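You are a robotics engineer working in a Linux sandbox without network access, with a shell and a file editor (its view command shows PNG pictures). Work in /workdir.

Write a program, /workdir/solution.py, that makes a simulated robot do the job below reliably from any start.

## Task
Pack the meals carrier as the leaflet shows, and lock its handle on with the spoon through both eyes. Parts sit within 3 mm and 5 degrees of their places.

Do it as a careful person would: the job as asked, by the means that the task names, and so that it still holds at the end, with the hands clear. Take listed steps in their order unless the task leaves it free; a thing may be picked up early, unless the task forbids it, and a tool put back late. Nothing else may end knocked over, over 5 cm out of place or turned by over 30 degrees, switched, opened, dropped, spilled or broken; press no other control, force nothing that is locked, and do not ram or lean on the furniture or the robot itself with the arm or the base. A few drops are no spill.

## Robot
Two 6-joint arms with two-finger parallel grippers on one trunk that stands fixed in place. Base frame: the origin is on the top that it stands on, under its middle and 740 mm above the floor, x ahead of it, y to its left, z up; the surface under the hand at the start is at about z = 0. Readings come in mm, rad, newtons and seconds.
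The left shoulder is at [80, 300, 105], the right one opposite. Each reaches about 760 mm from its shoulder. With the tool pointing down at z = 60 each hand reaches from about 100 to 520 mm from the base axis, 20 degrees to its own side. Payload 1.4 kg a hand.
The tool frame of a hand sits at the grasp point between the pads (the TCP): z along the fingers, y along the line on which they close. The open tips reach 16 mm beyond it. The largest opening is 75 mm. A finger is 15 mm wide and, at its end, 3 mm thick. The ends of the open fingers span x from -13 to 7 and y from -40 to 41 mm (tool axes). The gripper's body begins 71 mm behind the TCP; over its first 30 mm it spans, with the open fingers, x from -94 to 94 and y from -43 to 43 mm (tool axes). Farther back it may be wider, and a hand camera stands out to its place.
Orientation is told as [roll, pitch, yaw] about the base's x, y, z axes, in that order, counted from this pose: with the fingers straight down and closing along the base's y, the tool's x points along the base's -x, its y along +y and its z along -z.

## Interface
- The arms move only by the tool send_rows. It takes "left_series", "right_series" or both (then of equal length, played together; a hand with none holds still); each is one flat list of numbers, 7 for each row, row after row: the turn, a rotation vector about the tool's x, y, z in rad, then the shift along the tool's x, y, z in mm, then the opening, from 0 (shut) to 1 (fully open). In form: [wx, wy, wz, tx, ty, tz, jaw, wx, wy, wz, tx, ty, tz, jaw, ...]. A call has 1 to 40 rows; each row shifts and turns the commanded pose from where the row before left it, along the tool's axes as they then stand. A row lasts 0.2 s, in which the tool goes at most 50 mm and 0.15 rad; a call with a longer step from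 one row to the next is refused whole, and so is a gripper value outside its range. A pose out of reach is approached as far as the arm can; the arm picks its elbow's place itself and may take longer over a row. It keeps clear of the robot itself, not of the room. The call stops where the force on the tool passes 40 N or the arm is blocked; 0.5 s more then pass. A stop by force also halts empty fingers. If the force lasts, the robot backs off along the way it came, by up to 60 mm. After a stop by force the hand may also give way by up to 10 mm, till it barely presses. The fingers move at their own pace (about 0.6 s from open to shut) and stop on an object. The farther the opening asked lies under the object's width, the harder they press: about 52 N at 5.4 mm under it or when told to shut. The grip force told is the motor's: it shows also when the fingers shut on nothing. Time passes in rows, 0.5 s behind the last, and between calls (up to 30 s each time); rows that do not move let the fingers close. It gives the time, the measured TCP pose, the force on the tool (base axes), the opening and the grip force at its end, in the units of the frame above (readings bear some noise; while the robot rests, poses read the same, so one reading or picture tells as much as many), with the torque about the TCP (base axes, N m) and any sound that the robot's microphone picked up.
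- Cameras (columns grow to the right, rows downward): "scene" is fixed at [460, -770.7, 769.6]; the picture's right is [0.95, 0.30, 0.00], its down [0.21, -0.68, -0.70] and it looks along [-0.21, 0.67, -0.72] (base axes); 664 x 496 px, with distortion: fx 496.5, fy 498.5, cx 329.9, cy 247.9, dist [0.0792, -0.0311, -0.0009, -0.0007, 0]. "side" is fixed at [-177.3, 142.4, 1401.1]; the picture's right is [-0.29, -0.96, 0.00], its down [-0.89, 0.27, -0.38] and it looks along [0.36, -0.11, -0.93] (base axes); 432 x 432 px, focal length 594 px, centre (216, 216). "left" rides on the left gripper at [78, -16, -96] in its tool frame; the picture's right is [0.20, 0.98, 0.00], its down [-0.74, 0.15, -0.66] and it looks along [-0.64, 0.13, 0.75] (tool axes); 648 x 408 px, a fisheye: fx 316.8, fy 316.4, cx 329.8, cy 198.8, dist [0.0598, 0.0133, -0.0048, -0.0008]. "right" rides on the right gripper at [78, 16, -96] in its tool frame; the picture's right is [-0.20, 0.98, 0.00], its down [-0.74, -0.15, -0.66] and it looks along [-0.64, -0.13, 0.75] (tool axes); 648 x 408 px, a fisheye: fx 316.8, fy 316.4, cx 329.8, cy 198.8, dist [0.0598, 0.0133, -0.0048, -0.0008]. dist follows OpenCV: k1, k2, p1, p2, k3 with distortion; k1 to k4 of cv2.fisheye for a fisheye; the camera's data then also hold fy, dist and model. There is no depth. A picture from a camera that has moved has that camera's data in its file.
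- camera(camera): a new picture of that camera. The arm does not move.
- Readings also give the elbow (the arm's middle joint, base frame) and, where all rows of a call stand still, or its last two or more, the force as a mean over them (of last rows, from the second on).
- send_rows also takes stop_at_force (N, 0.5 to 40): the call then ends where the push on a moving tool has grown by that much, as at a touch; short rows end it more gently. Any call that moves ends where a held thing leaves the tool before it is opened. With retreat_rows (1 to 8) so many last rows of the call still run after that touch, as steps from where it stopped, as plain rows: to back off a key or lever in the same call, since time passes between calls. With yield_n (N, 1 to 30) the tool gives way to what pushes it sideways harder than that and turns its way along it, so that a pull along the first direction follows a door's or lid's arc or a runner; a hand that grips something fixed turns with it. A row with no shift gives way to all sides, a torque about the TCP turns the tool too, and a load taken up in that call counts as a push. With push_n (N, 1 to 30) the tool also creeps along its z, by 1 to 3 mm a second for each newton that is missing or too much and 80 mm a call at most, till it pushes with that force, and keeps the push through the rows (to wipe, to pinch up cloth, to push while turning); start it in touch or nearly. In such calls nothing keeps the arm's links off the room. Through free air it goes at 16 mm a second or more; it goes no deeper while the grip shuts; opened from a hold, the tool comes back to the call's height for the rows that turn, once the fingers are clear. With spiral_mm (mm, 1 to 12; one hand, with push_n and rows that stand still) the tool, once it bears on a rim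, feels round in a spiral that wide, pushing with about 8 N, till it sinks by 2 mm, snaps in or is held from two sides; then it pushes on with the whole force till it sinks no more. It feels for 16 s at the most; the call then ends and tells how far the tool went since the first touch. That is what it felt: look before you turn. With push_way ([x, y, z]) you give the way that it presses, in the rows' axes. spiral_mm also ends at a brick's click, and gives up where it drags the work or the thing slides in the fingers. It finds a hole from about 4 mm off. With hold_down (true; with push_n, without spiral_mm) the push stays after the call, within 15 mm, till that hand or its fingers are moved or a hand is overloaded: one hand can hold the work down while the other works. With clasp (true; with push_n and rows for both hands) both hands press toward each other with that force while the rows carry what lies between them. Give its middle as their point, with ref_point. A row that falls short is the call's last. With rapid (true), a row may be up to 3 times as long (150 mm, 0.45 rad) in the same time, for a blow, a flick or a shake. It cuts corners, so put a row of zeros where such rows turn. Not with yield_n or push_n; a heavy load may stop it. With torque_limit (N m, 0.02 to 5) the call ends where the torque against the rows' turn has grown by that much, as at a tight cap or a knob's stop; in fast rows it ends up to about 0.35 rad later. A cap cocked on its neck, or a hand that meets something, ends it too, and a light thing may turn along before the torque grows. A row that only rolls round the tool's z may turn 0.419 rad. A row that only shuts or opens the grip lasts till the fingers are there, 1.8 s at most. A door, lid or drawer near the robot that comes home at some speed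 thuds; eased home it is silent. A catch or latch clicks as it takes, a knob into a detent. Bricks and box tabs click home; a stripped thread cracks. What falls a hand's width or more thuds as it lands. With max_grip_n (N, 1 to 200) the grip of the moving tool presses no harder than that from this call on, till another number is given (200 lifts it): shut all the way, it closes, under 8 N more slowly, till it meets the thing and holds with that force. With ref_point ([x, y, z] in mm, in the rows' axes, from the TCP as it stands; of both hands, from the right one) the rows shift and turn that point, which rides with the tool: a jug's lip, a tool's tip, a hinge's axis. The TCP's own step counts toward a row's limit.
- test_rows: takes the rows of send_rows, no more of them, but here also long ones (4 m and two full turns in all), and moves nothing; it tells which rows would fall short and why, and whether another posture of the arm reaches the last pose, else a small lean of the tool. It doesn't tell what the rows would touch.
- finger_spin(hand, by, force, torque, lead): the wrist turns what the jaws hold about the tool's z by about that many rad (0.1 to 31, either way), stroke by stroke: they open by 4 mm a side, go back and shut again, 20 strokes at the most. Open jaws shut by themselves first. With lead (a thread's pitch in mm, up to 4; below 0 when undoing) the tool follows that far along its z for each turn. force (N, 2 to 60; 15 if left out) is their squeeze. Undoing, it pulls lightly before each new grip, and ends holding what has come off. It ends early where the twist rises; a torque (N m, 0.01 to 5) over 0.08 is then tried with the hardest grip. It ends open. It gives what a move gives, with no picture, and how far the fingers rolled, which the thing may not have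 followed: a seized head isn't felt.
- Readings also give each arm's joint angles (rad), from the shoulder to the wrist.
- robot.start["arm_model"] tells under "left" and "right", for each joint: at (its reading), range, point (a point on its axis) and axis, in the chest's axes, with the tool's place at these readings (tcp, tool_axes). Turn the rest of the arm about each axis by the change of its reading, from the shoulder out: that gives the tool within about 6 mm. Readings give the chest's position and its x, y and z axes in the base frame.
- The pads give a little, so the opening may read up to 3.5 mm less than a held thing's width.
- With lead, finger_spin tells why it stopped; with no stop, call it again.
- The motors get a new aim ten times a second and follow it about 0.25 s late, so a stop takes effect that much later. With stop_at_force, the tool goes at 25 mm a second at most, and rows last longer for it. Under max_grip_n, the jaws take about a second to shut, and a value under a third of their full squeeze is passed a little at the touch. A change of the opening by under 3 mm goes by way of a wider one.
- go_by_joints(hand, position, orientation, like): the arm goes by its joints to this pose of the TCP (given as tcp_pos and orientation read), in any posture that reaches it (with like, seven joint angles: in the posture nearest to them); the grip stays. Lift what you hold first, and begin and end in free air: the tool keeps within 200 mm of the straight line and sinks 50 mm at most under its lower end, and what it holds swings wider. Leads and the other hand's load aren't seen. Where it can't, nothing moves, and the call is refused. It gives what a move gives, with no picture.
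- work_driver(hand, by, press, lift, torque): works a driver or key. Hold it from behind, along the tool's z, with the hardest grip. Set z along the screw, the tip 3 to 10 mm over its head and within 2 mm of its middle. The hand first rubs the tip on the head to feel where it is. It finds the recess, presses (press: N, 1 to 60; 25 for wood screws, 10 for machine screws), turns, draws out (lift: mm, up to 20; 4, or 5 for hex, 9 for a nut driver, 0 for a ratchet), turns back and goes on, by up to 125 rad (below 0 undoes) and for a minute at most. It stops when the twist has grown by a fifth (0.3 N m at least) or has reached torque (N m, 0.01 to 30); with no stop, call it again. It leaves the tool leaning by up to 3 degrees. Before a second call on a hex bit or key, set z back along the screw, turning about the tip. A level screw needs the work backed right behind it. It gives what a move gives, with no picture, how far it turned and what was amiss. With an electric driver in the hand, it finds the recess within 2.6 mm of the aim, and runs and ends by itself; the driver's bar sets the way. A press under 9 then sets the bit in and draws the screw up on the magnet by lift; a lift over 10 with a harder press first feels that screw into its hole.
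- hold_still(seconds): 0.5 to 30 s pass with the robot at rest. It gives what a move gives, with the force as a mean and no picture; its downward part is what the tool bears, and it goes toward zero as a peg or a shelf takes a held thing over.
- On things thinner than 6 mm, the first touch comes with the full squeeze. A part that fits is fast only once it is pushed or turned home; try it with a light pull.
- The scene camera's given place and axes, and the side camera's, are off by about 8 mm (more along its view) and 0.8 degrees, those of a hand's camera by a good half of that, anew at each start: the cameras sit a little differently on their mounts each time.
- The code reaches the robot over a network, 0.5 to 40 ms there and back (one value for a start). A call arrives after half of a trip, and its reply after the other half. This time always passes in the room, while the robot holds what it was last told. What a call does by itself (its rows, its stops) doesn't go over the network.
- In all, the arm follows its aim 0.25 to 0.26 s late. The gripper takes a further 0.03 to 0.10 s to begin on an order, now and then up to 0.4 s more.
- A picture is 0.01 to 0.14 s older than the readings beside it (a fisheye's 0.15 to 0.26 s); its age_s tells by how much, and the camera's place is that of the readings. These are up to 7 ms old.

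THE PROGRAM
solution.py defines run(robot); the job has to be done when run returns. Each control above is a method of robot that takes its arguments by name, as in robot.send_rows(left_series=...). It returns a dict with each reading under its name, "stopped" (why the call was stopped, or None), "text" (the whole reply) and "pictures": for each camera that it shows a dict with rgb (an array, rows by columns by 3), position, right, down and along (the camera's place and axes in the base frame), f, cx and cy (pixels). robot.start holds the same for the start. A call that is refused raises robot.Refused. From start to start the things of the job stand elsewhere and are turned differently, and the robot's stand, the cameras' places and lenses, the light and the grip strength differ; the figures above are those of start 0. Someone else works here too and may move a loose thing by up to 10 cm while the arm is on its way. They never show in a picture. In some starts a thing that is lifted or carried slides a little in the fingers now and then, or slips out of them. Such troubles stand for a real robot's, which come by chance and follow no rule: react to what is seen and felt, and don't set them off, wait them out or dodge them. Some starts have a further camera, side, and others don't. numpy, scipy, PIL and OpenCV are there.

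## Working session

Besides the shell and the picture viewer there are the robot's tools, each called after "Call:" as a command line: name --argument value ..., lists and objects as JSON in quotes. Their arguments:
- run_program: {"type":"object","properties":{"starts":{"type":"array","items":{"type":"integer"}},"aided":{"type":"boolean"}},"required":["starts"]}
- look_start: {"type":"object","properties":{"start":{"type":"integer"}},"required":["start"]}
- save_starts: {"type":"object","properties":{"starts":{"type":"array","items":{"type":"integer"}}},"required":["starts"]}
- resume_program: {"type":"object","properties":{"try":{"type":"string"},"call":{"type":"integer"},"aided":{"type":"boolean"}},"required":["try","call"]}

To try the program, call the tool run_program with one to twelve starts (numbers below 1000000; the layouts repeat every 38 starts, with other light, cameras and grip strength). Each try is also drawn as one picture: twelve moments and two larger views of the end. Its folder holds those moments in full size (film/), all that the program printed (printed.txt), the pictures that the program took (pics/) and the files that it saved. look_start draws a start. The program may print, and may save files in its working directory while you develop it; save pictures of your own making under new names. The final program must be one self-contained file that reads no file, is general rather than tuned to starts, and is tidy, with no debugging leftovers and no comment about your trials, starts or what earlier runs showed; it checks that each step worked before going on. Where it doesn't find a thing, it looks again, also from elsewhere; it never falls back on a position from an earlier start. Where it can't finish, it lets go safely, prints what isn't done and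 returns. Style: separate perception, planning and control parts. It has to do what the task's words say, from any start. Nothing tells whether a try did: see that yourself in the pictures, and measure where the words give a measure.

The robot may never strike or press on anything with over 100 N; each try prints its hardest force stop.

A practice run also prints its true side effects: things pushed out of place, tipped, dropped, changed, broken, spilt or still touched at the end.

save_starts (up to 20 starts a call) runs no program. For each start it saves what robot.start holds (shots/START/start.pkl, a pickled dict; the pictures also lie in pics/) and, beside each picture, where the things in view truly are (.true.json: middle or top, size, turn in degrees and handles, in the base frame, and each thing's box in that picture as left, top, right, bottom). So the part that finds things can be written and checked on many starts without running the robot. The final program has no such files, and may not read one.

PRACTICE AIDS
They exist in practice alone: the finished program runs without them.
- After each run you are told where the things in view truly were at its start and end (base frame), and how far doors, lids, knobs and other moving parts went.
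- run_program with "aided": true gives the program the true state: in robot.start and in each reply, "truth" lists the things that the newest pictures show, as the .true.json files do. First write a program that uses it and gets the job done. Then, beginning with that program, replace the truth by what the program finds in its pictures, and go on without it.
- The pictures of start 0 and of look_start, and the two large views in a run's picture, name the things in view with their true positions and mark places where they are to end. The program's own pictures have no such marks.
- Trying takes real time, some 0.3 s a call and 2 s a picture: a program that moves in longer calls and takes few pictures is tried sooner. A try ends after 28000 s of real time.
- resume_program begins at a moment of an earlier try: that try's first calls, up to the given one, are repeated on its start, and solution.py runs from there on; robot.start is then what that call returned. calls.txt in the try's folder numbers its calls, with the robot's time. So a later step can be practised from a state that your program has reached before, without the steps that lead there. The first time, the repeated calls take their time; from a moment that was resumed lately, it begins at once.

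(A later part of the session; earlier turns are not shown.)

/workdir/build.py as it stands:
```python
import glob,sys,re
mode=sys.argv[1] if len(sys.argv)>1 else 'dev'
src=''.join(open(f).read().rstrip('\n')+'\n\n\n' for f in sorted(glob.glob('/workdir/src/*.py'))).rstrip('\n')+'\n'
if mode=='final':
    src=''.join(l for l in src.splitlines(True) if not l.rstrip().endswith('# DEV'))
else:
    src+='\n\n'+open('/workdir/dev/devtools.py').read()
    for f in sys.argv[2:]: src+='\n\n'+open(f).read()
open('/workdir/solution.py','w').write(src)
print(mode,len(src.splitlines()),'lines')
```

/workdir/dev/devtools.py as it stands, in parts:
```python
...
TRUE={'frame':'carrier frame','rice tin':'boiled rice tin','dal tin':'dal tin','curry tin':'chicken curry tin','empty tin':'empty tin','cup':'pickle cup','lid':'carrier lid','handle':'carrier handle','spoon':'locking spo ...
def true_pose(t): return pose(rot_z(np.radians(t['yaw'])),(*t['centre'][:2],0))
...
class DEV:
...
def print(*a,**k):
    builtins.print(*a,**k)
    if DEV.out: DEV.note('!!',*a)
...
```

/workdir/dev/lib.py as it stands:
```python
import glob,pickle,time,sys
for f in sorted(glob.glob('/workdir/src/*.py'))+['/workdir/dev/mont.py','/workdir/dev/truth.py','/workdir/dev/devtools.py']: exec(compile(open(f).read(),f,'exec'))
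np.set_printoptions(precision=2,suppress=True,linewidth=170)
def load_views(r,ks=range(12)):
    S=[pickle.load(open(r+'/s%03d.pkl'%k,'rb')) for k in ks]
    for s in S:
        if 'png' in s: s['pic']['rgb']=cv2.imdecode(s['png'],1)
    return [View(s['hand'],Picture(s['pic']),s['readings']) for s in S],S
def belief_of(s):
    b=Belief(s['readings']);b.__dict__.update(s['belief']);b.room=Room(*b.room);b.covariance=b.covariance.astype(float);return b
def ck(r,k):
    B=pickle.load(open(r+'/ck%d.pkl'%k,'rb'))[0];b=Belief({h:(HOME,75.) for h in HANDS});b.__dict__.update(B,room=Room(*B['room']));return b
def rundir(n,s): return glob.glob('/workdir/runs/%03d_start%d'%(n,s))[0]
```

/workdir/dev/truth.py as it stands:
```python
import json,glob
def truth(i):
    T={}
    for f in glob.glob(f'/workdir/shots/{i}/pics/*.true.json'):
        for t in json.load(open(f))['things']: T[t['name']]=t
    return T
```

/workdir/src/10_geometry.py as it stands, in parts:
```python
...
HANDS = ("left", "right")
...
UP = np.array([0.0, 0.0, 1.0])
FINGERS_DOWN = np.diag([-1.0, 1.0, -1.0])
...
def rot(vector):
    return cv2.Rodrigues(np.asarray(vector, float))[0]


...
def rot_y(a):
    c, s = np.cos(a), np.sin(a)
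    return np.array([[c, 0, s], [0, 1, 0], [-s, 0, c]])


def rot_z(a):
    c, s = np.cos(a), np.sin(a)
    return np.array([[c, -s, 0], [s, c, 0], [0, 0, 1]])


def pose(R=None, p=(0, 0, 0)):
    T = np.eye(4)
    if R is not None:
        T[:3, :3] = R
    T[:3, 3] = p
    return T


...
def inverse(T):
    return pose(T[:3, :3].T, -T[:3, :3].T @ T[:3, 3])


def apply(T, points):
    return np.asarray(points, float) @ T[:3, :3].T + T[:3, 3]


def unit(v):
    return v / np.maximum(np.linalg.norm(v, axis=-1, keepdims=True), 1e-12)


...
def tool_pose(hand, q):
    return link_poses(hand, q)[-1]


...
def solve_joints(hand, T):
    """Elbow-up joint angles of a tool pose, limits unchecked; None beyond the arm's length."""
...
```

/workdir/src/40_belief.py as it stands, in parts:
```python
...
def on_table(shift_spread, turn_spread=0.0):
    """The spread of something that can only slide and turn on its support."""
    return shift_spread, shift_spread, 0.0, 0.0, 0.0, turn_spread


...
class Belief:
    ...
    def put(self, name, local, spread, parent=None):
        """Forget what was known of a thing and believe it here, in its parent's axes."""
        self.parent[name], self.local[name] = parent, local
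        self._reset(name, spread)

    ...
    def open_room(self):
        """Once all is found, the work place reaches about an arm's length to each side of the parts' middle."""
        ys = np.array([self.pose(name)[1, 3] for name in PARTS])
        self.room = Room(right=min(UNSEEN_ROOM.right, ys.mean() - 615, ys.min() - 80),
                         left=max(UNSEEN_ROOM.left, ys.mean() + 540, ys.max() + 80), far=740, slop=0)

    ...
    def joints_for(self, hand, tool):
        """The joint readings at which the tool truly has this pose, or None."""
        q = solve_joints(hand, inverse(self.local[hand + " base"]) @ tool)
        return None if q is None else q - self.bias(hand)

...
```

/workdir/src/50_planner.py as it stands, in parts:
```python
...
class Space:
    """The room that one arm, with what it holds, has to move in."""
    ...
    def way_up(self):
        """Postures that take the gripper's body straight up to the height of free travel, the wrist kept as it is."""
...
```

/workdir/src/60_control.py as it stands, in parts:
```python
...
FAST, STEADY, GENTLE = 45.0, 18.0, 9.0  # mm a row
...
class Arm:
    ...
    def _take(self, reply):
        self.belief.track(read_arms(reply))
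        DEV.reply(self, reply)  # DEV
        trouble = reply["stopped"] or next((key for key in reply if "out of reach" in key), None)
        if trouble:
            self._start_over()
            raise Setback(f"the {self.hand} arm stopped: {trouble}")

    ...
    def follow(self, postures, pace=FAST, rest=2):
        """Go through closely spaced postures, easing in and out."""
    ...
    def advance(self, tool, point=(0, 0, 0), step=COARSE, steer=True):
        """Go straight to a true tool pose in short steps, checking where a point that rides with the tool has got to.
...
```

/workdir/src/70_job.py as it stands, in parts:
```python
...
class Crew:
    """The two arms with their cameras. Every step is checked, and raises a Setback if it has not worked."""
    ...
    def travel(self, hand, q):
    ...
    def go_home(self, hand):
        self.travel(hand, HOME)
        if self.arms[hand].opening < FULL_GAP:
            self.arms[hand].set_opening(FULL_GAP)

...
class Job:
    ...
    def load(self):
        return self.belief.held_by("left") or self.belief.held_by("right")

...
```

```bash
cd /workdir; cat dev/exp.py | head -60; for r in runs/01[0-3]*; do echo $r; head -c 500 $r/printed.txt; grep -c go_by $r/calls.txt; done
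```

```text
def map_table(b,views): pass
def _run(robot):
    p=Packer(robot);p.belief.widen_lane=lambda:0
    p.belief.__dict__.pop('widen_lane');Belief.widen_lane=lambda s:0
    p.survey()
runs/010_start17
still sd [0.   0.   0.03 0.   0.   0.  ] step [0.   0.   0.03 0.   0.   0.  ] dt 0.93
tiny1 sd [0.04 0.04 0.08 0.   0.   0.  ] step [0.02 0.02 0.03 0.   0.   0.  ] dt 0.73
0.3x1 sd [0.   0.15 0.04 0.   0.   0.  ] step [0.   0.07 0.03 0.   0.   0.  ] dt 0.73
0.3x1+4 sd [0.03 0.05 0.   0.   0.   0.  ] step [0.02 0.02 0.   0.   0.   0.  ] dt 1.53
0.3x6 sd [0.08 0.11 0.04 0.   0.   0.  ] step [0.04 0.12 0.04 0.   0.   0.  ] dt 1.73
jaw1 sd [0.04 0.06 0.   0.   0.   0.99] step [0.02 0.03 0.   0.   0.1
runs/010_start9
still sd [0.03 0.   0.04 0.   0.   0.  ] step [0.03 0.   0.03 0.   0.   0.  ] dt 0.93
tiny1 sd [0.08 0.05 0.05 0.   0.   0.  ] step [0.03 0.02 0.02 0.   0.   0.  ] dt 0.72
0.3x1 sd [0.06 0.13 0.07 0.   0.5  0.5 ] step [0.04 0.09 0.03 0.   0.36 0.36] dt 0.72
0.3x1+4 sd [0.14 0.29 0.22 0.   1.27 0.91] step [0.06 0.28 0.08 0.   0.51 0.91] dt 1.53
0.3x6 sd [0.07 0.29 0.08 0.   0.   0.94] step [0.05 0.37 0.06 0.   0.   1.29] dt 1.73
jaw1 sd [0.1  0.06 0.14 0.   0.5  0.5 ] step [0.07 0.08 0.09 0.   0.1
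runs/011_start37
tiny1 sd [0.07 0.03 0.05 0.   0.   0.  ] step [0.03 0.02 0.03 0.   0.   0.  ]
[[ 0.2  0.2  0.2  0.1  0.1  0.1  0.1  0.1  0.1  0.1  0.   0.   0.   0.   0.   0. ]
 [ 1.2  1.2  1.2  1.2  1.2  1.2  1.2  1.2  1.2  1.2  1.2  1.2  1.2  1.2  1.1  1.1]
 [-0.6 -0.6 -0.7 -0.7 -0.7 -0.7 -0.7 -0.7 -0.7 -0.7 -0.7 -0.7 -0.7 -0.7 -0.8 -0.8]]
5back sd [0.44 0.46 0.28 1.13 1.53 0.6 ] step [0.51 0.35 0.3  0.72 2.52 0.85]
[[ 0.3  0.4  0.9  0.3  0.2  0.   0.7  0.1  0.3  0.2  0.7  0.  -0.7 -0.8  0.2 -0.1]
 [ 1.5  0.71
runs/012_start37
5x1 lag [4.57 4.04 1.89 3.91 6.99 5.83] sd [1.65 3.   3.99 3.66 2.29 2.42] dsd [1.88 4.02 5.77 5.51 3.48 3.87]
5x8 lag [ 17.71  -3.34 -18.86 -19.89  10.25  20.83] sd [ 8.62  4.88 12.48 11.18  4.08  8.15] dsd [2.42 4.84 8.69 6.79 3.58 3.86]
1x1 lag [-21.99   9.66  35.73  36.97  -2.39 -21.93] sd [1.25 3.2  5.65 2.97 2.02 2.35] dsd [1.3  1.98 4.15 2.47 2.   2.05]
1x4 lag [ 26.05   2.96 -26.22 -29.92  15.68  30.02] sd [3.07 2.72 4.06 3.47 2.59 1.46] dsd [1.55 1.76 3.89 3.74 1.77 1.25]
.3x1 lag [-16.1
runs/013_start37
t: 108.8
left_tcp_pos: [399.6, 296.7, 117.7]
left_orientation: [-0.005, 0.012, 0.0]
left_force: [0.5, 0.3, 0.5]
left_wrist_torque: [-0.01, 0.02, 0.01]
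left_finger_gap: 75.0
left_finger_force: 0.0
left_joint angles: [0.007, 0.45, 0.0, 1.302, 1.401, 1.566, 0.007]
left_elbow: [194.8, 299.1, 342.9]
right_tcp_pos: [403.1, -392.1, 262.5]
right_orientation: [0.023, -0.449, -0.047]
right_force: [0.0, -0.5, -0.5]
right_wrist_torque: [0.02, 0.02, 0.02]
right_finger_gap: 75.0
right_finger_force: 0.1
right_1
```

```bash
cd /workdir/dev; cat > t.py <<'E'
from lib import *
L,S,F,G=pickle.load(open(rundir(15,44)+'/log.pkl','rb'))
a0=None
for t,h,a,q,f,g,n in L:
    if 910<t<947 and h=='right':
        if a0 is None: a0=a
        print('%.0f'%t,((a-a0)*1e3).round(0),((a-q)*1e3).round(1),f)
E
python t.py
```

```text
910 [0. 0. 0. 0. 0. 0.] [-1.5  0.4 -6.1 -7.7 -6.9 -3.1] [-1.0, 0.2, -2.1]
912 [-45. -34.   8.  30. -22. -42.] [ -7.8  -8.    2.9  -7.9 -13.3  -7.1] [-0.1, 0.5, -1.1]
913 [-32. -32.  10.  24. -16. -30.] [ -5.7  -6.1   3.8 -11.6  -9.5  -1.8] [0.9, -0.3, -0.1]
914 [-25. -22.   7.  16. -13. -25.] [ -2.3  -2.9   0.3 -15.1  -5.7   2. ] [0.5, -0.9, -1.1]
915 [-17.  -8.  -1.   9. -10. -17.] [ -3.1  -1.4  -4.5 -14.9  -5.2   3.9] [-0.4, -0.4, -1.4]
916 [-10.   7. -14.   5.  -7. -11.] [ -7.2  -3.1  -3.4 -15.2 -10.1  -0.7] [1.0, -0.5, 0.0]
918 [ 15.  25. -24.  -8.   6.  11.] [  6.3  -2.   -3.4 -15.4   4.4   8.2] [-0.2, 0.3, -0.8]
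919 [ 37.  43. -31. -23.  18.  31.] [ -3.5   2.2  -5.3 -12.7  -5.1  -3.4] [0.2, -0.1, -0.6]
920 [ 58.  61. -39. -37.  29.  50.] [ -1.1  -0.5  -6.9 -15.   -4.    0.7] [-0.9, -1.7, -1.1]
926 [ 89.  98. -58. -59.  44.  77.] [ -4.6  -1.3  -4.4 -14.7  -8.1  -2.2] [-0.4, -0.2, -0.3]
928 [120. 135. -77. -80.  59. 104.] [ -1.6   1.9  -7.6 -11.2  -2.1  -0.7] [-0.7, -0.5, -0.3]
929 [ 143.  172.  -97. -101.   70.  125.] [ -1.5  -0.3  -4.8 -10.9  -2.3   1.2] [-0.2, -0.4, -1.3]
930 [ 165.  208. -117. -119.   81.  144.] [-0.7 -0.5 -3.6 -8.6 -4.5 -1.9] [0.1, 0.1, -0.3]
931 [ 189.  244. -138. -137.   93.  165.] [ -2.5  -2.2  -1.2 -10.   -5.2   0.5] [-0.7, -1.4, -0.6]
932 [ 205.  283. -166. -150.  101.  179.] [-1.   1.2 -6.2 -5.  -2.6  1.1] [-0.9, 0.1, -0.3]
934 [ 221.  324. -196. -161.  108.  193.] [ 2.   4.1 -8.9 -5.9 -0.1  3.2] [-0.3, -0.7, 0.1]
934 [ 228.  340. -209. -165.  112.  198.] [ 1.3  2.  -7.2 -3.   0.8  2.9] [0.2, -0.6, 0.3]
935 [ 231.  350. -215. -170.  114.  201.] [ 2.5  3.4 -4.9 -7.1  1.2  4. ] [0.5, -1.1, -0.4]
936 [ 237.  365. -224. -176.  116.  206.] [ 2.6  5.9 -7.  -4.7  1.7  4.5] [0.0, -0.5, -1.9]
938 [ 218.  335. -205. -151.  105.  197.] [-5.1 -4.8  2.4  1.5 -3.4 -2.7] [-0.5, 0.0, 0.7]
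939 [ 219.  345. -221. -134.  106.  198.] [ -4.8   4.8 -12.4  15.8  -2.8  -1.2] [-0.6, -0.2, -0.2]
940 [ 222.  363. -243. -121.  109.  202.] [-6.  -1.   0.4  0.5 -6.5 -3.1] [-0.5, -0.3, 0.0]
941 [ 228.  376. -253. -123.  111.  207.] [ 0.1  3.4 -2.7 -1.2 -2.7  0. ] [0.4, -0.9, 0.9]
942 [ 236.  390. -265. -126.  116.  214.] [ 0.8  7.7 -7.2 -2.6 -1.   0.9] [0.3, -0.6, -1.1]
944 [ 225.  369. -254.  -99.  116.  206.] [-5.9 -7.   5.3  8.  -1.8 -5.1] [-0.5, 0.5, -0.1]
944 [ 223.  365. -244. -105.  114.  205.] [-6.2 -9.4 12.3  3.4 -2.3 -5.1] [0.1, 0.3, 0.0]
945 [ 226.  373. -245. -112.  116.  208.] [-4.6 -1.1  8.8 -1.3 -1.7 -2.1] [0.1, 1.0, 0.1]
946 [ 231.  393. -258. -119.  118.  212.] [-2.7  3.4  4.   1.1  0.2  1.8] [-0.4, -1.2, -1.0]
```

```bash
cd /workdir/dev; cat > t.py <<'E'
from lib import *
L,S,F,G=pickle.load(open(rundir(15,44)+'/log.pkl','rb'))
print([s[-1].round(3).tolist() for s in S if 896<s[0]<898])
E
python t.py; cat > exp.py <<'E'
def _run(robot):
    c=Crew(robot);b=c.belief;h='right';arm=c.arms[h]
    for x in HANDS: c.arms[x].follow(Space(b,x).way_up(),rest=0)
    for x in HANDS: c.go_home(x)
    for n,k in TRUE.items(): b.put(n,true_pose(DEV.truth[k]),on_table(1))
    b.open_room()
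    q0=[s[-1] for s in pickle.load(open('/workdir/runs/015_start44/log.pkl','rb'))[1] if 896<s[0]<898][0]
    T0=tool_pose(h,q0);way=unit(np.array([.28,.96,0]));R={}
    def gbj(T):
        q=solve_joints(h,T);a=Rotation.from_matrix(T[:3,:3]@FINGERS_DOWN).as_euler('xyz')
        r=robot.go_by_joints(hand=h,position=T[:3,3].tolist(),orientation=a.tolist(),like=np.insert(q,2,0).tolist());arm._take(r);arm.command=T;arm.aim=q;return r
    def rows(Ts,**o):
        s=[]
        for T in Ts:
            d=inverse(arm.command)@T;u,m=Rotation.from_matrix(d[:3,:3]).as_rotvec().round(4),d[:3,3].round(1);arm.command=arm.command@pose(rot(u),m);s+=[*u.tolist(),*m.tolist(),1]
        r=robot.send_rows(right_series=s,**o);arm._take(r);arm.aim=solve_joints(h,T);return r
    M=dict(r4=(4,lambda T:rows([T,T])),g4=(4,gbj),r10=(10,lambda T:rows([T,T])),r2=(2,lambda T:rows([T,T])),roll=(4,lambda T:rows([T@pose(rot_z(.025)),T,T])),saf=(4,lambda T:rows([T],stop_at_force=30)),rapid=(4,lambda T:rows([T,T],rapid=True)),g1=(1,gbj))
    for k,(d,f) in M.items():
        c.travel(h,q0);E=[];t=DEV.t
        try:
            for i in range(1,min(24,120//d)+1):
                T=pose(p=way*d*i)@T0;r=f(T);arm.posture=arm.aim;E.append((arm.aim,b.joints[h],r[h+'_force'],r[h+'_wrist_torque']))
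        except Exception as e: print(k,repr(e))
        R[k]=E
        if len(E)>4: e=np.array([a-q for a,q,_,_ in E])[2:]*1e3;print(k,'lag',e.mean(0).round(1),'sd',e.std(0).round(1),'dt %.1f'%((DEV.t-t)/len(E)))
    pickle.dump(R,open('R.pkl','wb'))
E
cd ..; python build.py dev dev/exp.py
```

```text
[[0.702, -0.553, 1.89, 1.275, 1.394, -0.593], [0.717, -0.542, 1.886, 1.265, 1.401, -0.579], [0.732, -0.531, 1.882, 1.256, 1.408, -0.566]]
dev 2279 lines
```

Call:
run_program --starts '[44]' --aided true

```text
start 44: the program ran to its end; ended at 181 s after 194 calls; force stops 0; side effects: none; picture: runs/016_start44/film.png
truly, at the start (base frame, mm): carrier frame middle [281.0, 85.0, 110.0], turned -106.0 degrees; boiled rice tin middle [250.0, 287.0, 24.0], turned 31.0 degrees; dal tin middle [309.0, -114.0, 24.0], turned -84.0 degrees; chicken curry tin middle [313.0, 464.0, 24.0], turned -58.0 degrees; empty tin middle [164.0, -129.0, 24.0], turned -86.0 degrees; pickle cup middle [558.0, -233.0, 14.0], turned 118.0 degrees; carrier lid middle [530.0, 460.0, 12.0], turned 93.0 degrees; carrier handle middle [443.0, 48.0, 30.0], turned -90.0 degrees; locking spoon middle [443.0, -221.0, 24.0], turned -86.0 degrees; spoon rest middle [443.0, -219.0, 12.0], turned -86.0 degrees; leaflet middle [649.0, 143.0, 133.0], turned -95.0 degrees; dough roll middle [170.0, -640.0, 37.0], turned -90.0 degrees; steel saucer middle [170.0, -640.0, 6.0], turned -90.0 degrees
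truly, at the end (base frame, mm): carrier frame middle [281.0, 85.0, 110.0], turned -106.0 degrees; boiled rice tin middle [250.0, 287.0, 24.0], turned 31.0 degrees; dal tin middle [309.0, -114.0, 24.0], turned -84.0 degrees; chicken curry tin middle [313.0, 464.0, 24.0], turned -58.0 degrees; empty tin middle [164.0, -129.0, 24.0], turned -86.0 degrees; pickle cup middle [558.0, -233.0, 14.0], turned 118.0 degrees; carrier lid middle [530.0, 460.0, 12.0], turned 93.0 degrees; carrier handle middle [443.0, 48.0, 30.0], turned -90.0 degrees; locking spoon middle [443.0, -221.0, 24.0], turned -86.0 degrees; spoon rest middle [443.0, -219.0, 12.0], turned -86.0 degrees; leaflet middle [649.0, 143.0, 133.0], turned -95.0 degrees
r4 lag [ 0.7  3.3 -5.6 -4.2  0.6  1.9] sd [1.9 1.2 1.9 1.4 1.4 1.8] dt 0.9
g4 lag [ 1.8  3.5 -6.  -3.4  3.1  4.8] sd [1.3 1.2 1.8 1.3 1.1 1.6] dt 0.7
r10 lag [ 0.6  2.  -5.8 -3.2  2.3  1.4] sd [1.8 1.2 1.7 1.3 1.3 1.7] dt 0.9
r2 lag [ 0.2  2.5 -4.2 -3.8  0.7  2.3] sd [1.5 1.1 1.7 0.9 1.1 1.3] dt 0.9
roll lag [ 1.3  0.6 -2.5 -2.6  0.6 -4.1] sd [2.1 1.3 1.7 1.4 2.2 2.5] dt 1.1
saf lag [ 0.9  2.1 -4.6 -4.1  2.   2.6] sd [1.3 1.3 1.8 1.5 1.1 1.3] dt 0.7
rapid lag [ 0.2  1.5 -4.2 -4.9  0.8  2.4] sd [1.2 1.1 1.6 1.1 1.2 1.5] dt 0.9
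g1 lag [ 2.7  2.8 -3.3 -4.3  3.5  5.5] sd [2.7 2.2 2.9 1.2 2.3 2.6] dt 0.7
END t=181 real 132 cpu 1 pics 0 calls 194
```

```bash
cd /workdir/dev; cat > t.py <<'E'
from lib import *
R=pickle.load(open(rundir(16,44)+'/R.pkl','rb'));h='right';ims=[]
for k,E in R.items():
    T0=tool_pose(h,E[0][0]);tip=T0[:3,:3].T@(187*unit(np.array([.28,.96,0])))
    m=np.array([np.r_[(tool_pose(h,a)-tool_pose(h,q))[:3,3],apply(tool_pose(h,a),tip)-apply(tool_pose(h,q),tip)] for a,q,_,_ in E])
    print(k,'tcp sd',m[2:,:3].std(0),'tip sd',m[2:,3:].std(0),'dz sd %.2f'%np.diff(m[2:,5]).std())
    if k in('r4','g1'): print((np.array([a-q for a,q,_,_ in E]).T*1e3).round().astype(int))
E
python t.py; sed -n 12,16p ../runs/016_start44/calls.txt | cut -c1-300
```

```text
r4 tcp sd [0.48 0.3  0.41] tip sd [0.52 0.3  0.5 ] dz sd 0.61
[[-2 -3 -2 -3 -2 -1 -1 -1  3  0  3  3 -1  0  0  2  0  1  1  3  3  2  4  2]
 [ 2  1  4  4  4  4  4  4  2  4  4  5  5  4  3  2  3  3  2  2  3  4  2  0]
 [ 2 -3 -6 -7 -5 -9 -7 -7 -4 -8 -9 -7 -6 -6 -5 -3 -7 -4 -5 -3 -3 -5 -6 -2]
 [-5 -4 -5 -2 -5 -2 -4 -4 -6 -2 -1 -4 -6 -5 -5 -5 -3 -5 -5 -6 -4 -5 -5 -3]
 [-1 -2  0 -3 -1  0  0  1  1 -1  2  2  1  1  1  1  0  0  1  2  2  1  4  1]
 [-1 -2  1 -2 -1  0  0  2  3  0  3  3  1  0  1  4  2  3  2  3  4  4  6  3]]
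g4 tcp sd [0.32 0.32 0.36] tip sd [0.35 0.32 0.47] dz sd 0.71
r10 tcp sd [0.29 0.43 0.47] tip sd [0.28 0.43 0.57] dz sd 0.62
r2 tcp sd [0.23 0.25 0.47] tip sd [0.27 0.26 0.7 ] dz sd 0.84
roll tcp sd [0.37 0.35 0.44] tip sd [0.47 0.36 0.73] dz sd 1.04
saf tcp sd [0.29 0.26 0.32] tip sd [0.35 0.26 0.37] dz sd 0.56
rapid tcp sd [0.23 0.37 0.42] tip sd [0.29 0.36 0.6 ] dz sd 0.94
g1 tcp sd [0.52 0.44 0.62] tip sd [0.72 0.41 0.87] dz sd 0.52
[[-1 -2 -1  2  8  1  2  1  5  3  7  2  7  0  4  0  4  3  2 -2  3  1  7  2]
 [-4 -2 -3  0 -1  0  3  2  3  4  2  4  5  2  3  6  3  6  4  7  4  3  2  2]
 [ 4  3  3  1  0  1  0 -1 -1 -3 -3 -5 -6 -5 -4 -6 -7 -7 -6 -6 -6 -5 -4 -4]
 [ 0 -2 -3 -6 -6 -3 -5 -3 -4 -3 -5 -3 -5 -3 -5 -3 -3 -5 -2 -5 -4 -6 -7 -6]
 [-4 -4 -2  1  5  2  3  3  4  4  7  3  7  3  6  1  5  5  3  0  4  2  7  3]
 [-4  0  1  4  7  3  4  4  7  6  9  6 10  5  8  2  7  6  5  1  6  5 10  6]]
12 17.5 s send_rows
13 18.4 s send_rows
14 19.3 s send_rows
15 20.2 s send_rows
16 21.1 s send_rows
```

```bash
cd /workdir/dev; cat > t.py <<'E'
from lib import *
for st in (38,44):
  L,S,F,G=pickle.load(open(rundir(15,st)+'/log.pkl','rb'));kind={s[0]:(s[6],s[7]) for s in S}
  for h in HANDS:
    E=[l for l in L if l[1]==h];A=np.array([l[2] for l in E]);Q=np.array([l[3] for l in E]);lag=(A-Q)[1:]*1e3;dq=np.diff(Q,axis=0)*1e3
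    light=np.array([l[6] in(None,'spoon') for l in E[1:]]);K=np.array([kind.get(l[0],(0,0))[0] for l in E[1:]])
    print(st,h)
    P=[];res=np.full(lag.shape,np.nan)
    for j in range(6):
        m=light&(abs(dq[:,j])>3)&(K>0);X=np.c_[np.ones(len(m)),np.sign(dq[:,j])];p=np.linalg.lstsq(X[m],lag[m,j],rcond=None)[0];P.append(p);mm=light&(abs(dq[:,j])>3);res[mm,j]=(lag[:,j]-X@p)[mm]
    print('  bias',np.array(P)[:,0],'d',np.array(P)[:,1])
    for k in(0,4,10,14):
        d=np.diff(res,axis=0)[K[1:]==k]
        if np.isfinite(d).sum()>20: print('   ',k,(K==k).sum(),'sd',np.nanstd(res[K==k],0),'diff/1.4',np.nanstd(d,0)/1.41)
E
python t.py
```

```text
38 left
  bias [ 0.68  0.01 -1.38  0.47  0.7  -1.37] d [1.76 3.8  4.19 3.61 3.64 1.16]
    0 64 sd [5.92 4.81 6.3  6.18 4.45 5.46] diff/1.4 [4.78 5.07 6.21 5.98 4.2  5.19]
    4 86 sd [0.57 4.11 4.29 4.36 0.   4.15] diff/1.4 [ nan 2.   2.77 2.47  nan 0.1 ]
    14 108 sd [2.65 4.82 5.39 4.71 2.98 3.44] diff/1.4 [3.01 2.89 4.02 3.82 1.96 3.69]
38 right
  bias [-4.81 -1.95  4.3  -4.08 -0.41 -4.75] d [3.37 4.97 3.42 2.96 5.97 4.73]
    0 65 sd [5.04 7.   8.37 5.18 6.05 5.49] diff/1.4 [5.01 7.05 7.01 5.71 4.98 5.03]
    4 121 sd [2.56 5.9  6.55 5.9  4.42 3.64] diff/1.4 [2.02 1.94 2.52 2.26 0.84 1.92]
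    10 23 sd [3.12 3.2  4.57 2.32 1.29 0.67] diff/1.4 [2.52 1.83 2.91 2.43 1.13 1.68]
    14 182 sd [4.21 5.51 7.57 5.01 3.68 3.87] diff/1.4 [2.79 3.17 4.79 3.89 2.35 2.78]
44 left
  bias [ 1.85  0.4   0.25 -2.13  2.78  2.91] d [2.43 3.7  4.51 3.63 2.9  2.69]
    0 85 sd [3.46 5.   6.21 5.17 4.54 3.52] diff/1.4 [3.11 5.85 6.82 5.37 4.91 3.31]
    4 68 sd [3.48 3.21 4.08 4.04 0.   1.84] diff/1.4 [4.14 1.23 1.31 1.98  nan  nan]
    14 111 sd [3.04 3.25 3.73 3.64 3.88 3.94] diff/1.4 [2.14 1.81 2.93 2.86 1.74 2.16]
44 right
  bias [-5.41 -1.11 -2.02 -5.16 -9.14 -4.34] d [1.74 3.74 4.28 4.32 2.38 4.03]
    0 98 sd [5.16 4.36 7.04 9.67 4.91 4.2 ] diff/1.4 [6.21 3.38 6.1  6.09 5.08 3.76]
    4 339 sd [3.53 4.34 3.58 7.64 4.87 3.65] diff/1.4 [2.06 2.2  2.42 3.84 3.06 2.39]
    10 25 sd [ 6.1   7.47  3.22 12.22  4.21  5.25] diff/1.4 [3.89 2.67 2.42 3.09 1.68 3.75]
    14 348 sd [4.93 4.16 4.33 6.45 4.8  4.42] diff/1.4 [2.62 2.31 2.95 4.61 2.97 3.07]
numpy/lib/_nanfunctions_impl.py:2015: RuntimeWarning: Degrees of freedom <= 0 for slice.
  var = nanvar(a, axis=axis, dtype=dtype, out=out, ddof=ddof,
```

```bash
cd /workdir/dev; cat > exp.py <<'E'
def _run(robot):
    c=Crew(robot);b=c.belief;h='right';arm=c.arms[h]
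    for x in HANDS: c.arms[x].follow(Space(b,x).way_up(),rest=0)
    for x in HANDS: c.go_home(x)
    for n,k in TRUE.items(): b.put(n,true_pose(DEV.truth[k]),on_table(1))
    b.open_room();R=[];rng=np.random.default_rng(int(robot.start['left_tcp_pos'][0]*10))
    T1=tool_pose(h,np.array([0.702, -0.553, 1.89, 1.275, 1.394, -0.593]));w1=unit(np.array([.28,.96,0]))
    T2=pose(rot_z(1.)@rot_y(-.35)@FINGERS_DOWN,(380,-80,130))
    cases=[('spoon',T1,w1,T1[:3,:3].T@(187*w1)),('spoon',pose(p=110*w1)@T1,w1,T1[:3,:3].T@(187*w1)),('tin',T2,-UP,np.array([0,50,30.]))]
    D=1e-3*np.array([2.2,3.8,4.2,3.6,3.3,3.2])
    def rows(aim,n,**o):
        s=[]
        for T in [tool_pose(h,aim)]*n:
            d=inverse(arm.command)@T;u,m=Rotation.from_matrix(d[:3,:3]).as_rotvec().round(4),d[:3,3].round(1);arm.command=arm.command@pose(rot(u),m);s+=[*u.tolist(),*m.tolist(),1]
        arm._take(robot.send_rows(right_series=s,**o));arm.aim=aim
    C=dict(old=None,g5=(.5,0,4,0),f5=(.5,1,4,0),f3=(.3,1,4,0),f5s=(.5,1,4,1),f5l=(.5,1,7,0))
    for nm,T0,way,pt in cases:
      for k,P in C.items():
        arm.trim=np.zeros(6);c.travel(h,b.joints_for(h,pose(p=-way*30)@T0));trim=np.zeros(6)
        for cyc in range(4):
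            G=T0@pose(rot(rng.normal(size=3)*.004),rng.normal(size=3)*.6);M=[]
            if P is None:
                arm.advance(pose(p=-way*12)@G,pt);arm.advance(G,pt,4.01);M.append(apply(G,pt)-apply(arm.tool,pt))
                for d in (4,8): T=pose(p=way*d)@G;arm.follow([b.joints_for(h,T)],STEADY,1);M.append(apply(T,pt)-apply(arm.tool,pt))
            else:
                g,f,st,saf=P
                for d in ([-21] if cyc==0 else [])+([-12,-8,-4] if st==4 else [-14,-7])+[0,4,8]:
                    T=pose(p=way*d)@G;q=b.joints_for(h,T)
                    rows(q+trim+f*np.clip(2*(q-b.joints[h]),-D,D),1 if saf else 2,**(dict(stop_at_force=30) if saf else {}));arm.posture=q
                    if d<=0: trim+=(.9 if d==-21 else g)*(q-b.joints[h])
                    if d>=0: M.append(apply(T,pt)-apply(arm.tool,pt))
            R.append((nm,k,cyc,M))
    pickle.dump(R,open('R.pkl','wb'))
E
cd ..; python build.py dev dev/exp.py
```

```text
dev 2286 lines
```

Call:
run_program --starts '[44,82,120,158]' --aided true

```text
start 44: the program ran to its end; ended at 449 s after 472 calls; force stops 0; side effects: none; picture: runs/017_start44/film.png
truly, at the start (base frame, mm): carrier frame middle [281.0, 85.0, 110.0], turned -106.0 degrees; boiled rice tin middle [250.0, 287.0, 24.0], turned 31.0 degrees; dal tin middle [309.0, -114.0, 24.0], turned -84.0 degrees; chicken curry tin middle [313.0, 464.0, 24.0], turned -58.0 degrees; empty tin middle [164.0, -129.0, 24.0], turned -86.0 degrees; pickle cup middle [558.0, -233.0, 14.0], turned 118.0 degrees; carrier lid middle [530.0, 460.0, 12.0], turned 93.0 degrees; carrier handle middle [443.0, 48.0, 30.0], turned -90.0 degrees; locking spoon middle [443.0, -221.0, 24.0], turned -86.0 degrees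; spoon rest middle [443.0, -219.0, 12.0], turned -86.0 degrees; leaflet middle [649.0, 143.0, 133.0], turned -95.0 degrees; dough roll middle [170.0, -640.0, 37.0], turned -90.0 degrees; steel saucer middle [170.0, -640.0, 6.0], turned -90.0 degrees
truly, at the end (base frame, mm): carrier frame middle [281.0, 85.0, 110.0], turned -106.0 degrees; boiled rice tin middle [250.0, 287.0, 24.0], turned 31.0 degrees; dal tin middle [309.0, -114.0, 24.0], turned -84.0 degrees; chicken curry tin middle [313.0, 464.0, 24.0], turned -58.0 degrees; empty tin middle [164.0, -129.0, 24.0], turned -86.0 degrees; pickle cup middle [558.0, -233.0, 14.0], turned 118.0 degrees; carrier lid middle [530.0, 460.0, 12.0], turned 93.0 degrees; carrier handle middle [443.0, 48.0, 30.0], turned -90.0 degrees; locking spoon middle [443.0, -221.0, 24.0], turned -86.0 degrees; spoon rest middle [443.0, -219.0, 12.0], turned -86.0 degrees; leaflet middle [649.0, 143.0, 133.0], turned -95.0 degrees
END t=448 real 307 cpu 2 pics 0 calls 472

start 82: the program ran to its end; ended at 455 s after 472 calls; force stops 0; side effects: none; picture: runs/017_start82/film.png
truly, at the start (base frame, mm): carrier frame middle [281.0, 85.0, 110.0], turned -106.0 degrees; boiled rice tin middle [250.0, 287.0, 24.0], turned 31.0 degrees; dal tin middle [309.0, -114.0, 24.0], turned -84.0 degrees; chicken curry tin middle [313.0, 464.0, 24.0], turned -58.0 degrees; empty tin middle [164.0, -129.0, 24.0], turned -86.0 degrees; pickle cup middle [558.0, -233.0, 14.0], turned 118.0 degrees; carrier lid middle [530.0, 460.0, 12.0], turned 93.0 degrees; carrier handle middle [443.0, 48.0, 30.0], turned -90.0 degrees; locking spoon middle [443.0, -221.0, 24.0], turned -86.0 degrees; spoon rest middle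 [443.0, -219.0, 12.0], turned -86.0 degrees; leaflet middle [649.0, 143.0, 133.0], turned -95.0 degrees; dough roll middle [170.0, -640.0, 37.0], turned -90.0 degrees; steel saucer middle [170.0, -640.0, 6.0], turned -90.0 degrees
truly, at the end (base frame, mm): carrier frame middle [281.0, 85.0, 110.0], turned -106.0 degrees; boiled rice tin middle [250.0, 287.0, 24.0], turned 31.0 degrees; dal tin middle [309.0, -114.0, 24.0], turned -84.0 degrees; chicken curry tin middle [313.0, 464.0, 24.0], turned -58.0 degrees; empty tin middle [164.0, -129.0, 24.0], turned -86.0 degrees; pickle cup middle [558.0, -233.0, 14.0], turned 118.0 degrees; carrier lid middle [530.0, 460.0, 12.0], turned 93.0 degrees; carrier handle middle [443.0, 48.0, 30.0], turned -90.0 degrees; locking spoon middle [443.0, -221.0, 24.0], turned -86.0 degrees; spoon rest middle [443.0, -219.0, 12.0], turned -86.0 degrees; leaflet middle [649.0, 143.0, 133.0], turned -95.0 degrees
END t=455 real 304 cpu 2 pics 0 calls 472

start 120: the program ran to its end; ended at 449 s after 471 calls; force stops 0; side effects: none; picture: runs/017_start120/film.png
truly, at the start (base frame, mm): carrier frame middle [281.0, 85.0, 110.0], turned -106.0 degrees; boiled rice tin middle [250.0, 287.0, 24.0], turned 31.0 degrees; dal tin middle [309.0, -114.0, 24.0], turned -84.0 degrees; chicken curry tin middle [313.0, 464.0, 24.0], turned -58.0 degrees; empty tin middle [164.0, -129.0, 24.0], turned -86.0 degrees; pickle cup middle [558.0, -233.0, 14.0], turned 118.0 degrees; carrier lid middle [530.0, 460.0, 12.0], turned 93.0 degrees; carrier handle middle [443.0, 48.0, 30.0], turned -90.0 degrees; locking spoon middle [443.0, -221.0, 24.0], turned -86.0 degrees; spoon rest middle [443.0, -219.0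, 12.0], turned -86.0 degrees; leaflet middle [649.0, 143.0, 133.0], turned -95.0 degrees; dough roll middle [170.0, -640.0, 37.0], turned -90.0 degrees; steel saucer middle [170.0, -640.0, 6.0], turned -90.0 degrees
truly, at the end (base frame, mm): carrier frame middle [281.0, 85.0, 110.0], turned -106.0 degrees; boiled rice tin middle [250.0, 287.0, 24.0], turned 31.0 degrees; dal tin middle [309.0, -114.0, 24.0], turned -84.0 degrees; chicken curry tin middle [313.0, 464.0, 24.0], turned -58.0 degrees; empty tin middle [164.0, -129.0, 24.0], turned -86.0 degrees; pickle cup middle [558.0, -233.0, 14.0], turned 118.0 degrees; carrier lid middle [530.0, 460.0, 12.0], turned 93.0 degrees; carrier handle middle [443.0, 48.0, 30.0], turned -90.0 degrees; locking spoon middle [443.0, -221.0, 24.0], turned -86.0 degrees; spoon rest middle [443.0, -219.0, 12.0], turned -86.0 degrees; leaflet middle [649.0, 143.0, 133.0], turned -95.0 degrees
END t=449 real 304 cpu 2 pics 0 calls 471

start 158: the program ran to its end; ended at 464 s after 473 calls; force stops 0; side effects: none; picture: runs/017_start158/film.png
truly, at the start (base frame, mm): carrier frame middle [281.0, 85.0, 110.0], turned -106.0 degrees; boiled rice tin middle [250.0, 287.0, 24.0], turned 31.0 degrees; dal tin middle [309.0, -114.0, 24.0], turned -84.0 degrees; chicken curry tin middle [313.0, 464.0, 24.0], turned -58.0 degrees; empty tin middle [164.0, -129.0, 24.0], turned -86.0 degrees; pickle cup middle [558.0, -233.0, 14.0], turned 118.0 degrees; carrier lid middle [530.0, 460.0, 12.0], turned 93.0 degrees; carrier handle middle [443.0, 48.0, 30.0], turned -90.0 degrees; locking spoon middle [443.0, -221.0, 24.0], turned -86.0 degrees; spoon rest middle [443.0, -219.0, 12.0], turned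 -86.0 degrees; leaflet middle [649.0, 143.0, 133.0], turned -95.0 degrees; dough roll middle [170.0, -640.0, 37.0], turned -90.0 degrees; steel saucer middle [170.0, -640.0, 6.0], turned -90.0 degrees
truly, at the end (base frame, mm): carrier frame middle [281.0, 85.0, 110.0], turned -106.0 degrees; boiled rice tin middle [250.0, 287.0, 24.0], turned 31.0 degrees; dal tin middle [309.0, -114.0, 24.0], turned -84.0 degrees; chicken curry tin middle [313.0, 464.0, 24.0], turned -58.0 degrees; empty tin middle [164.0, -129.0, 24.0], turned -86.0 degrees; pickle cup middle [558.0, -233.0, 14.0], turned 118.0 degrees; carrier lid middle [530.0, 460.0, 12.0], turned 93.0 degrees; carrier handle middle [443.0, 48.0, 30.0], turned -90.0 degrees; locking spoon middle [443.0, -221.0, 24.0], turned -86.0 degrees; spoon rest middle [443.0, -219.0, 12.0], turned -86.0 degrees; leaflet middle [649.0, 143.0, 133.0], turned -95.0 degrees
END t=464 real 310 cpu 2 pics 0 calls 473
```

```bash
cd /workdir/dev; cat > t.py <<'E'
from lib import *
R=sum([pickle.load(open(f,'rb')) for f in glob.glob('../runs/%s_*/R.pkl'%sys.argv[1])],[])
for nm in('spoon','tin'):
    for k in dict.fromkeys(r[1] for r in R):
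        M=np.array([r[3] for r in R if r[:2]==(nm,k)]);e=abs(M[...,2]) if nm=='spoon' else np.hypot(M[...,0],M[...,1])
        print(nm,k,len(M),'rms',np.sqrt((e**2).mean(0)),'max',e.max(0),'after good gate',np.sqrt((e[e[:,0]<.9]**2).mean(0)))
E
python t.py 017
```

```text
spoon old 32 rms [1.38 1.33 1.42] max [3.46 3.67 3.13] after good gate [0.45 1.22 1.28]
spoon g5 32 rms [1.95 1.31 1.47] max [4.32 3.17 3.14] after good gate [0.51 0.95 1.64]
spoon f5 32 rms [0.79 0.88 0.98] max [1.73 2.15 2.85] after good gate [0.54 0.88 1.02]
spoon f3 32 rms [0.86 0.84 1.01] max [2.03 2.38 2.8 ] after good gate [0.45 0.76 0.84]
spoon f5s 32 rms [1.14 1.09 1.03] max [2.34 2.97 2.18] after good gate [0.39 0.82 0.86]
spoon f5l 32 rms [0.98 0.8  0.78] max [2.13 1.46 2.09] after good gate [0.5  0.8  0.61]
tin old 16 rms [0.64 0.57 0.92] max [0.95 1.21 1.42] after good gate [0.59 0.57 0.9 ]
tin g5 16 rms [0.87 0.92 0.6 ] max [1.98 1.85 1.12] after good gate [0.47 0.85 0.61]
tin f5 16 rms [0.77 0.74 0.75] max [1.27 1.44 1.42] after good gate [0.54 0.8  0.67]
tin f3 16 rms [0.87 0.7  0.67] max [1.41 1.24 1.24] after good gate [0.61 0.69 0.66]
tin f5s 16 rms [0.96 0.94 0.85] max [1.82 1.58 1.82] after good gate [0.69 0.87 0.9 ]
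tin f5l 16 rms [0.88 0.9  0.83] max [1.51 1.81 1.72] after good gate [0.59 0.96 0.81]
```

```bash
cd /workdir && ls && ls src dev runs && wc -l src/* && cat build.py
```

```text
build.py
dev
pics
runs
shots
solution.py
src
start0
dev:
a.png
aided.py
aided_maps.pkl
all.txt
b.png
c.png
cam0.py
cams20.pkl
cams5.pkl
d.png
devtools.py
dims.pkl
dims5.pkl
ed.py
exp.py
expl.py
findtest.py
kin.py
leaf.png
lib.py
lib0.py
mont.py
o1
o2
off1.py
off2.py
off2b.py
off3.py
off4.py
off_004_start5.pkl
off_006_start20.pkl
scenes0.png
scenes12.png
scenes24.png
scenes36.png
shapes0.py
sites.py
src_v1
src_v2
survey_opt.py
t.py
t2.py
truth.py

runs:
003_start2
004_start5
005_start20
006_start20
007_start37
008_start37
009_start37
010_start17
010_start9
011_start37
012_start37
013_start37
014_start39
014_start42
014_start43
014_start45
014_start47
014_start53
014_start54
014_start59
014_start60
014_start69
014_start71
014_start72
015_start38
015_start44
016_start44
017_start120
017_start158
017_start44
017_start82

src:
10_geometry.py
20_models.py
30_pictures.py
40_belief.py
42_sight.py
44_finder.py
50_planner.py
52_grasps.py
54_layout.py
60_control.py
70_job.py
   192 src/10_geometry.py
   245 src/20_models.py
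   192 src/30_pictures.py
   201 src/40_belief.py
    84 src/42_sight.py
   191 src/44_finder.py
   241 src/50_planner.py
   190 src/52_grasps.py
   137 src/54_layout.py
   151 src/60_control.py
   328 src/70_job.py
  2152 total
import glob,sys,re
mode=sys.argv[1] if len(sys.argv)>1 else 'dev'
src=''.join(open(f).read().rstrip('\n')+'\n\n\n' for f in sorted(glob.glob('/workdir/src/*.py'))).rstrip('\n')+'\n'
if mode=='final':
    src=''.join(l for l in src.splitlines(True) if not l.rstrip().endswith('# DEV'))
else:
    src+='\n\n'+open('/workdir/dev/devtools.py').read()
    for f in sys.argv[2:]: src+='\n\n'+open(f).read()
open('/workdir/solution.py','w').write(src)
print(mode,len(src.splitlines()),'lines')
```

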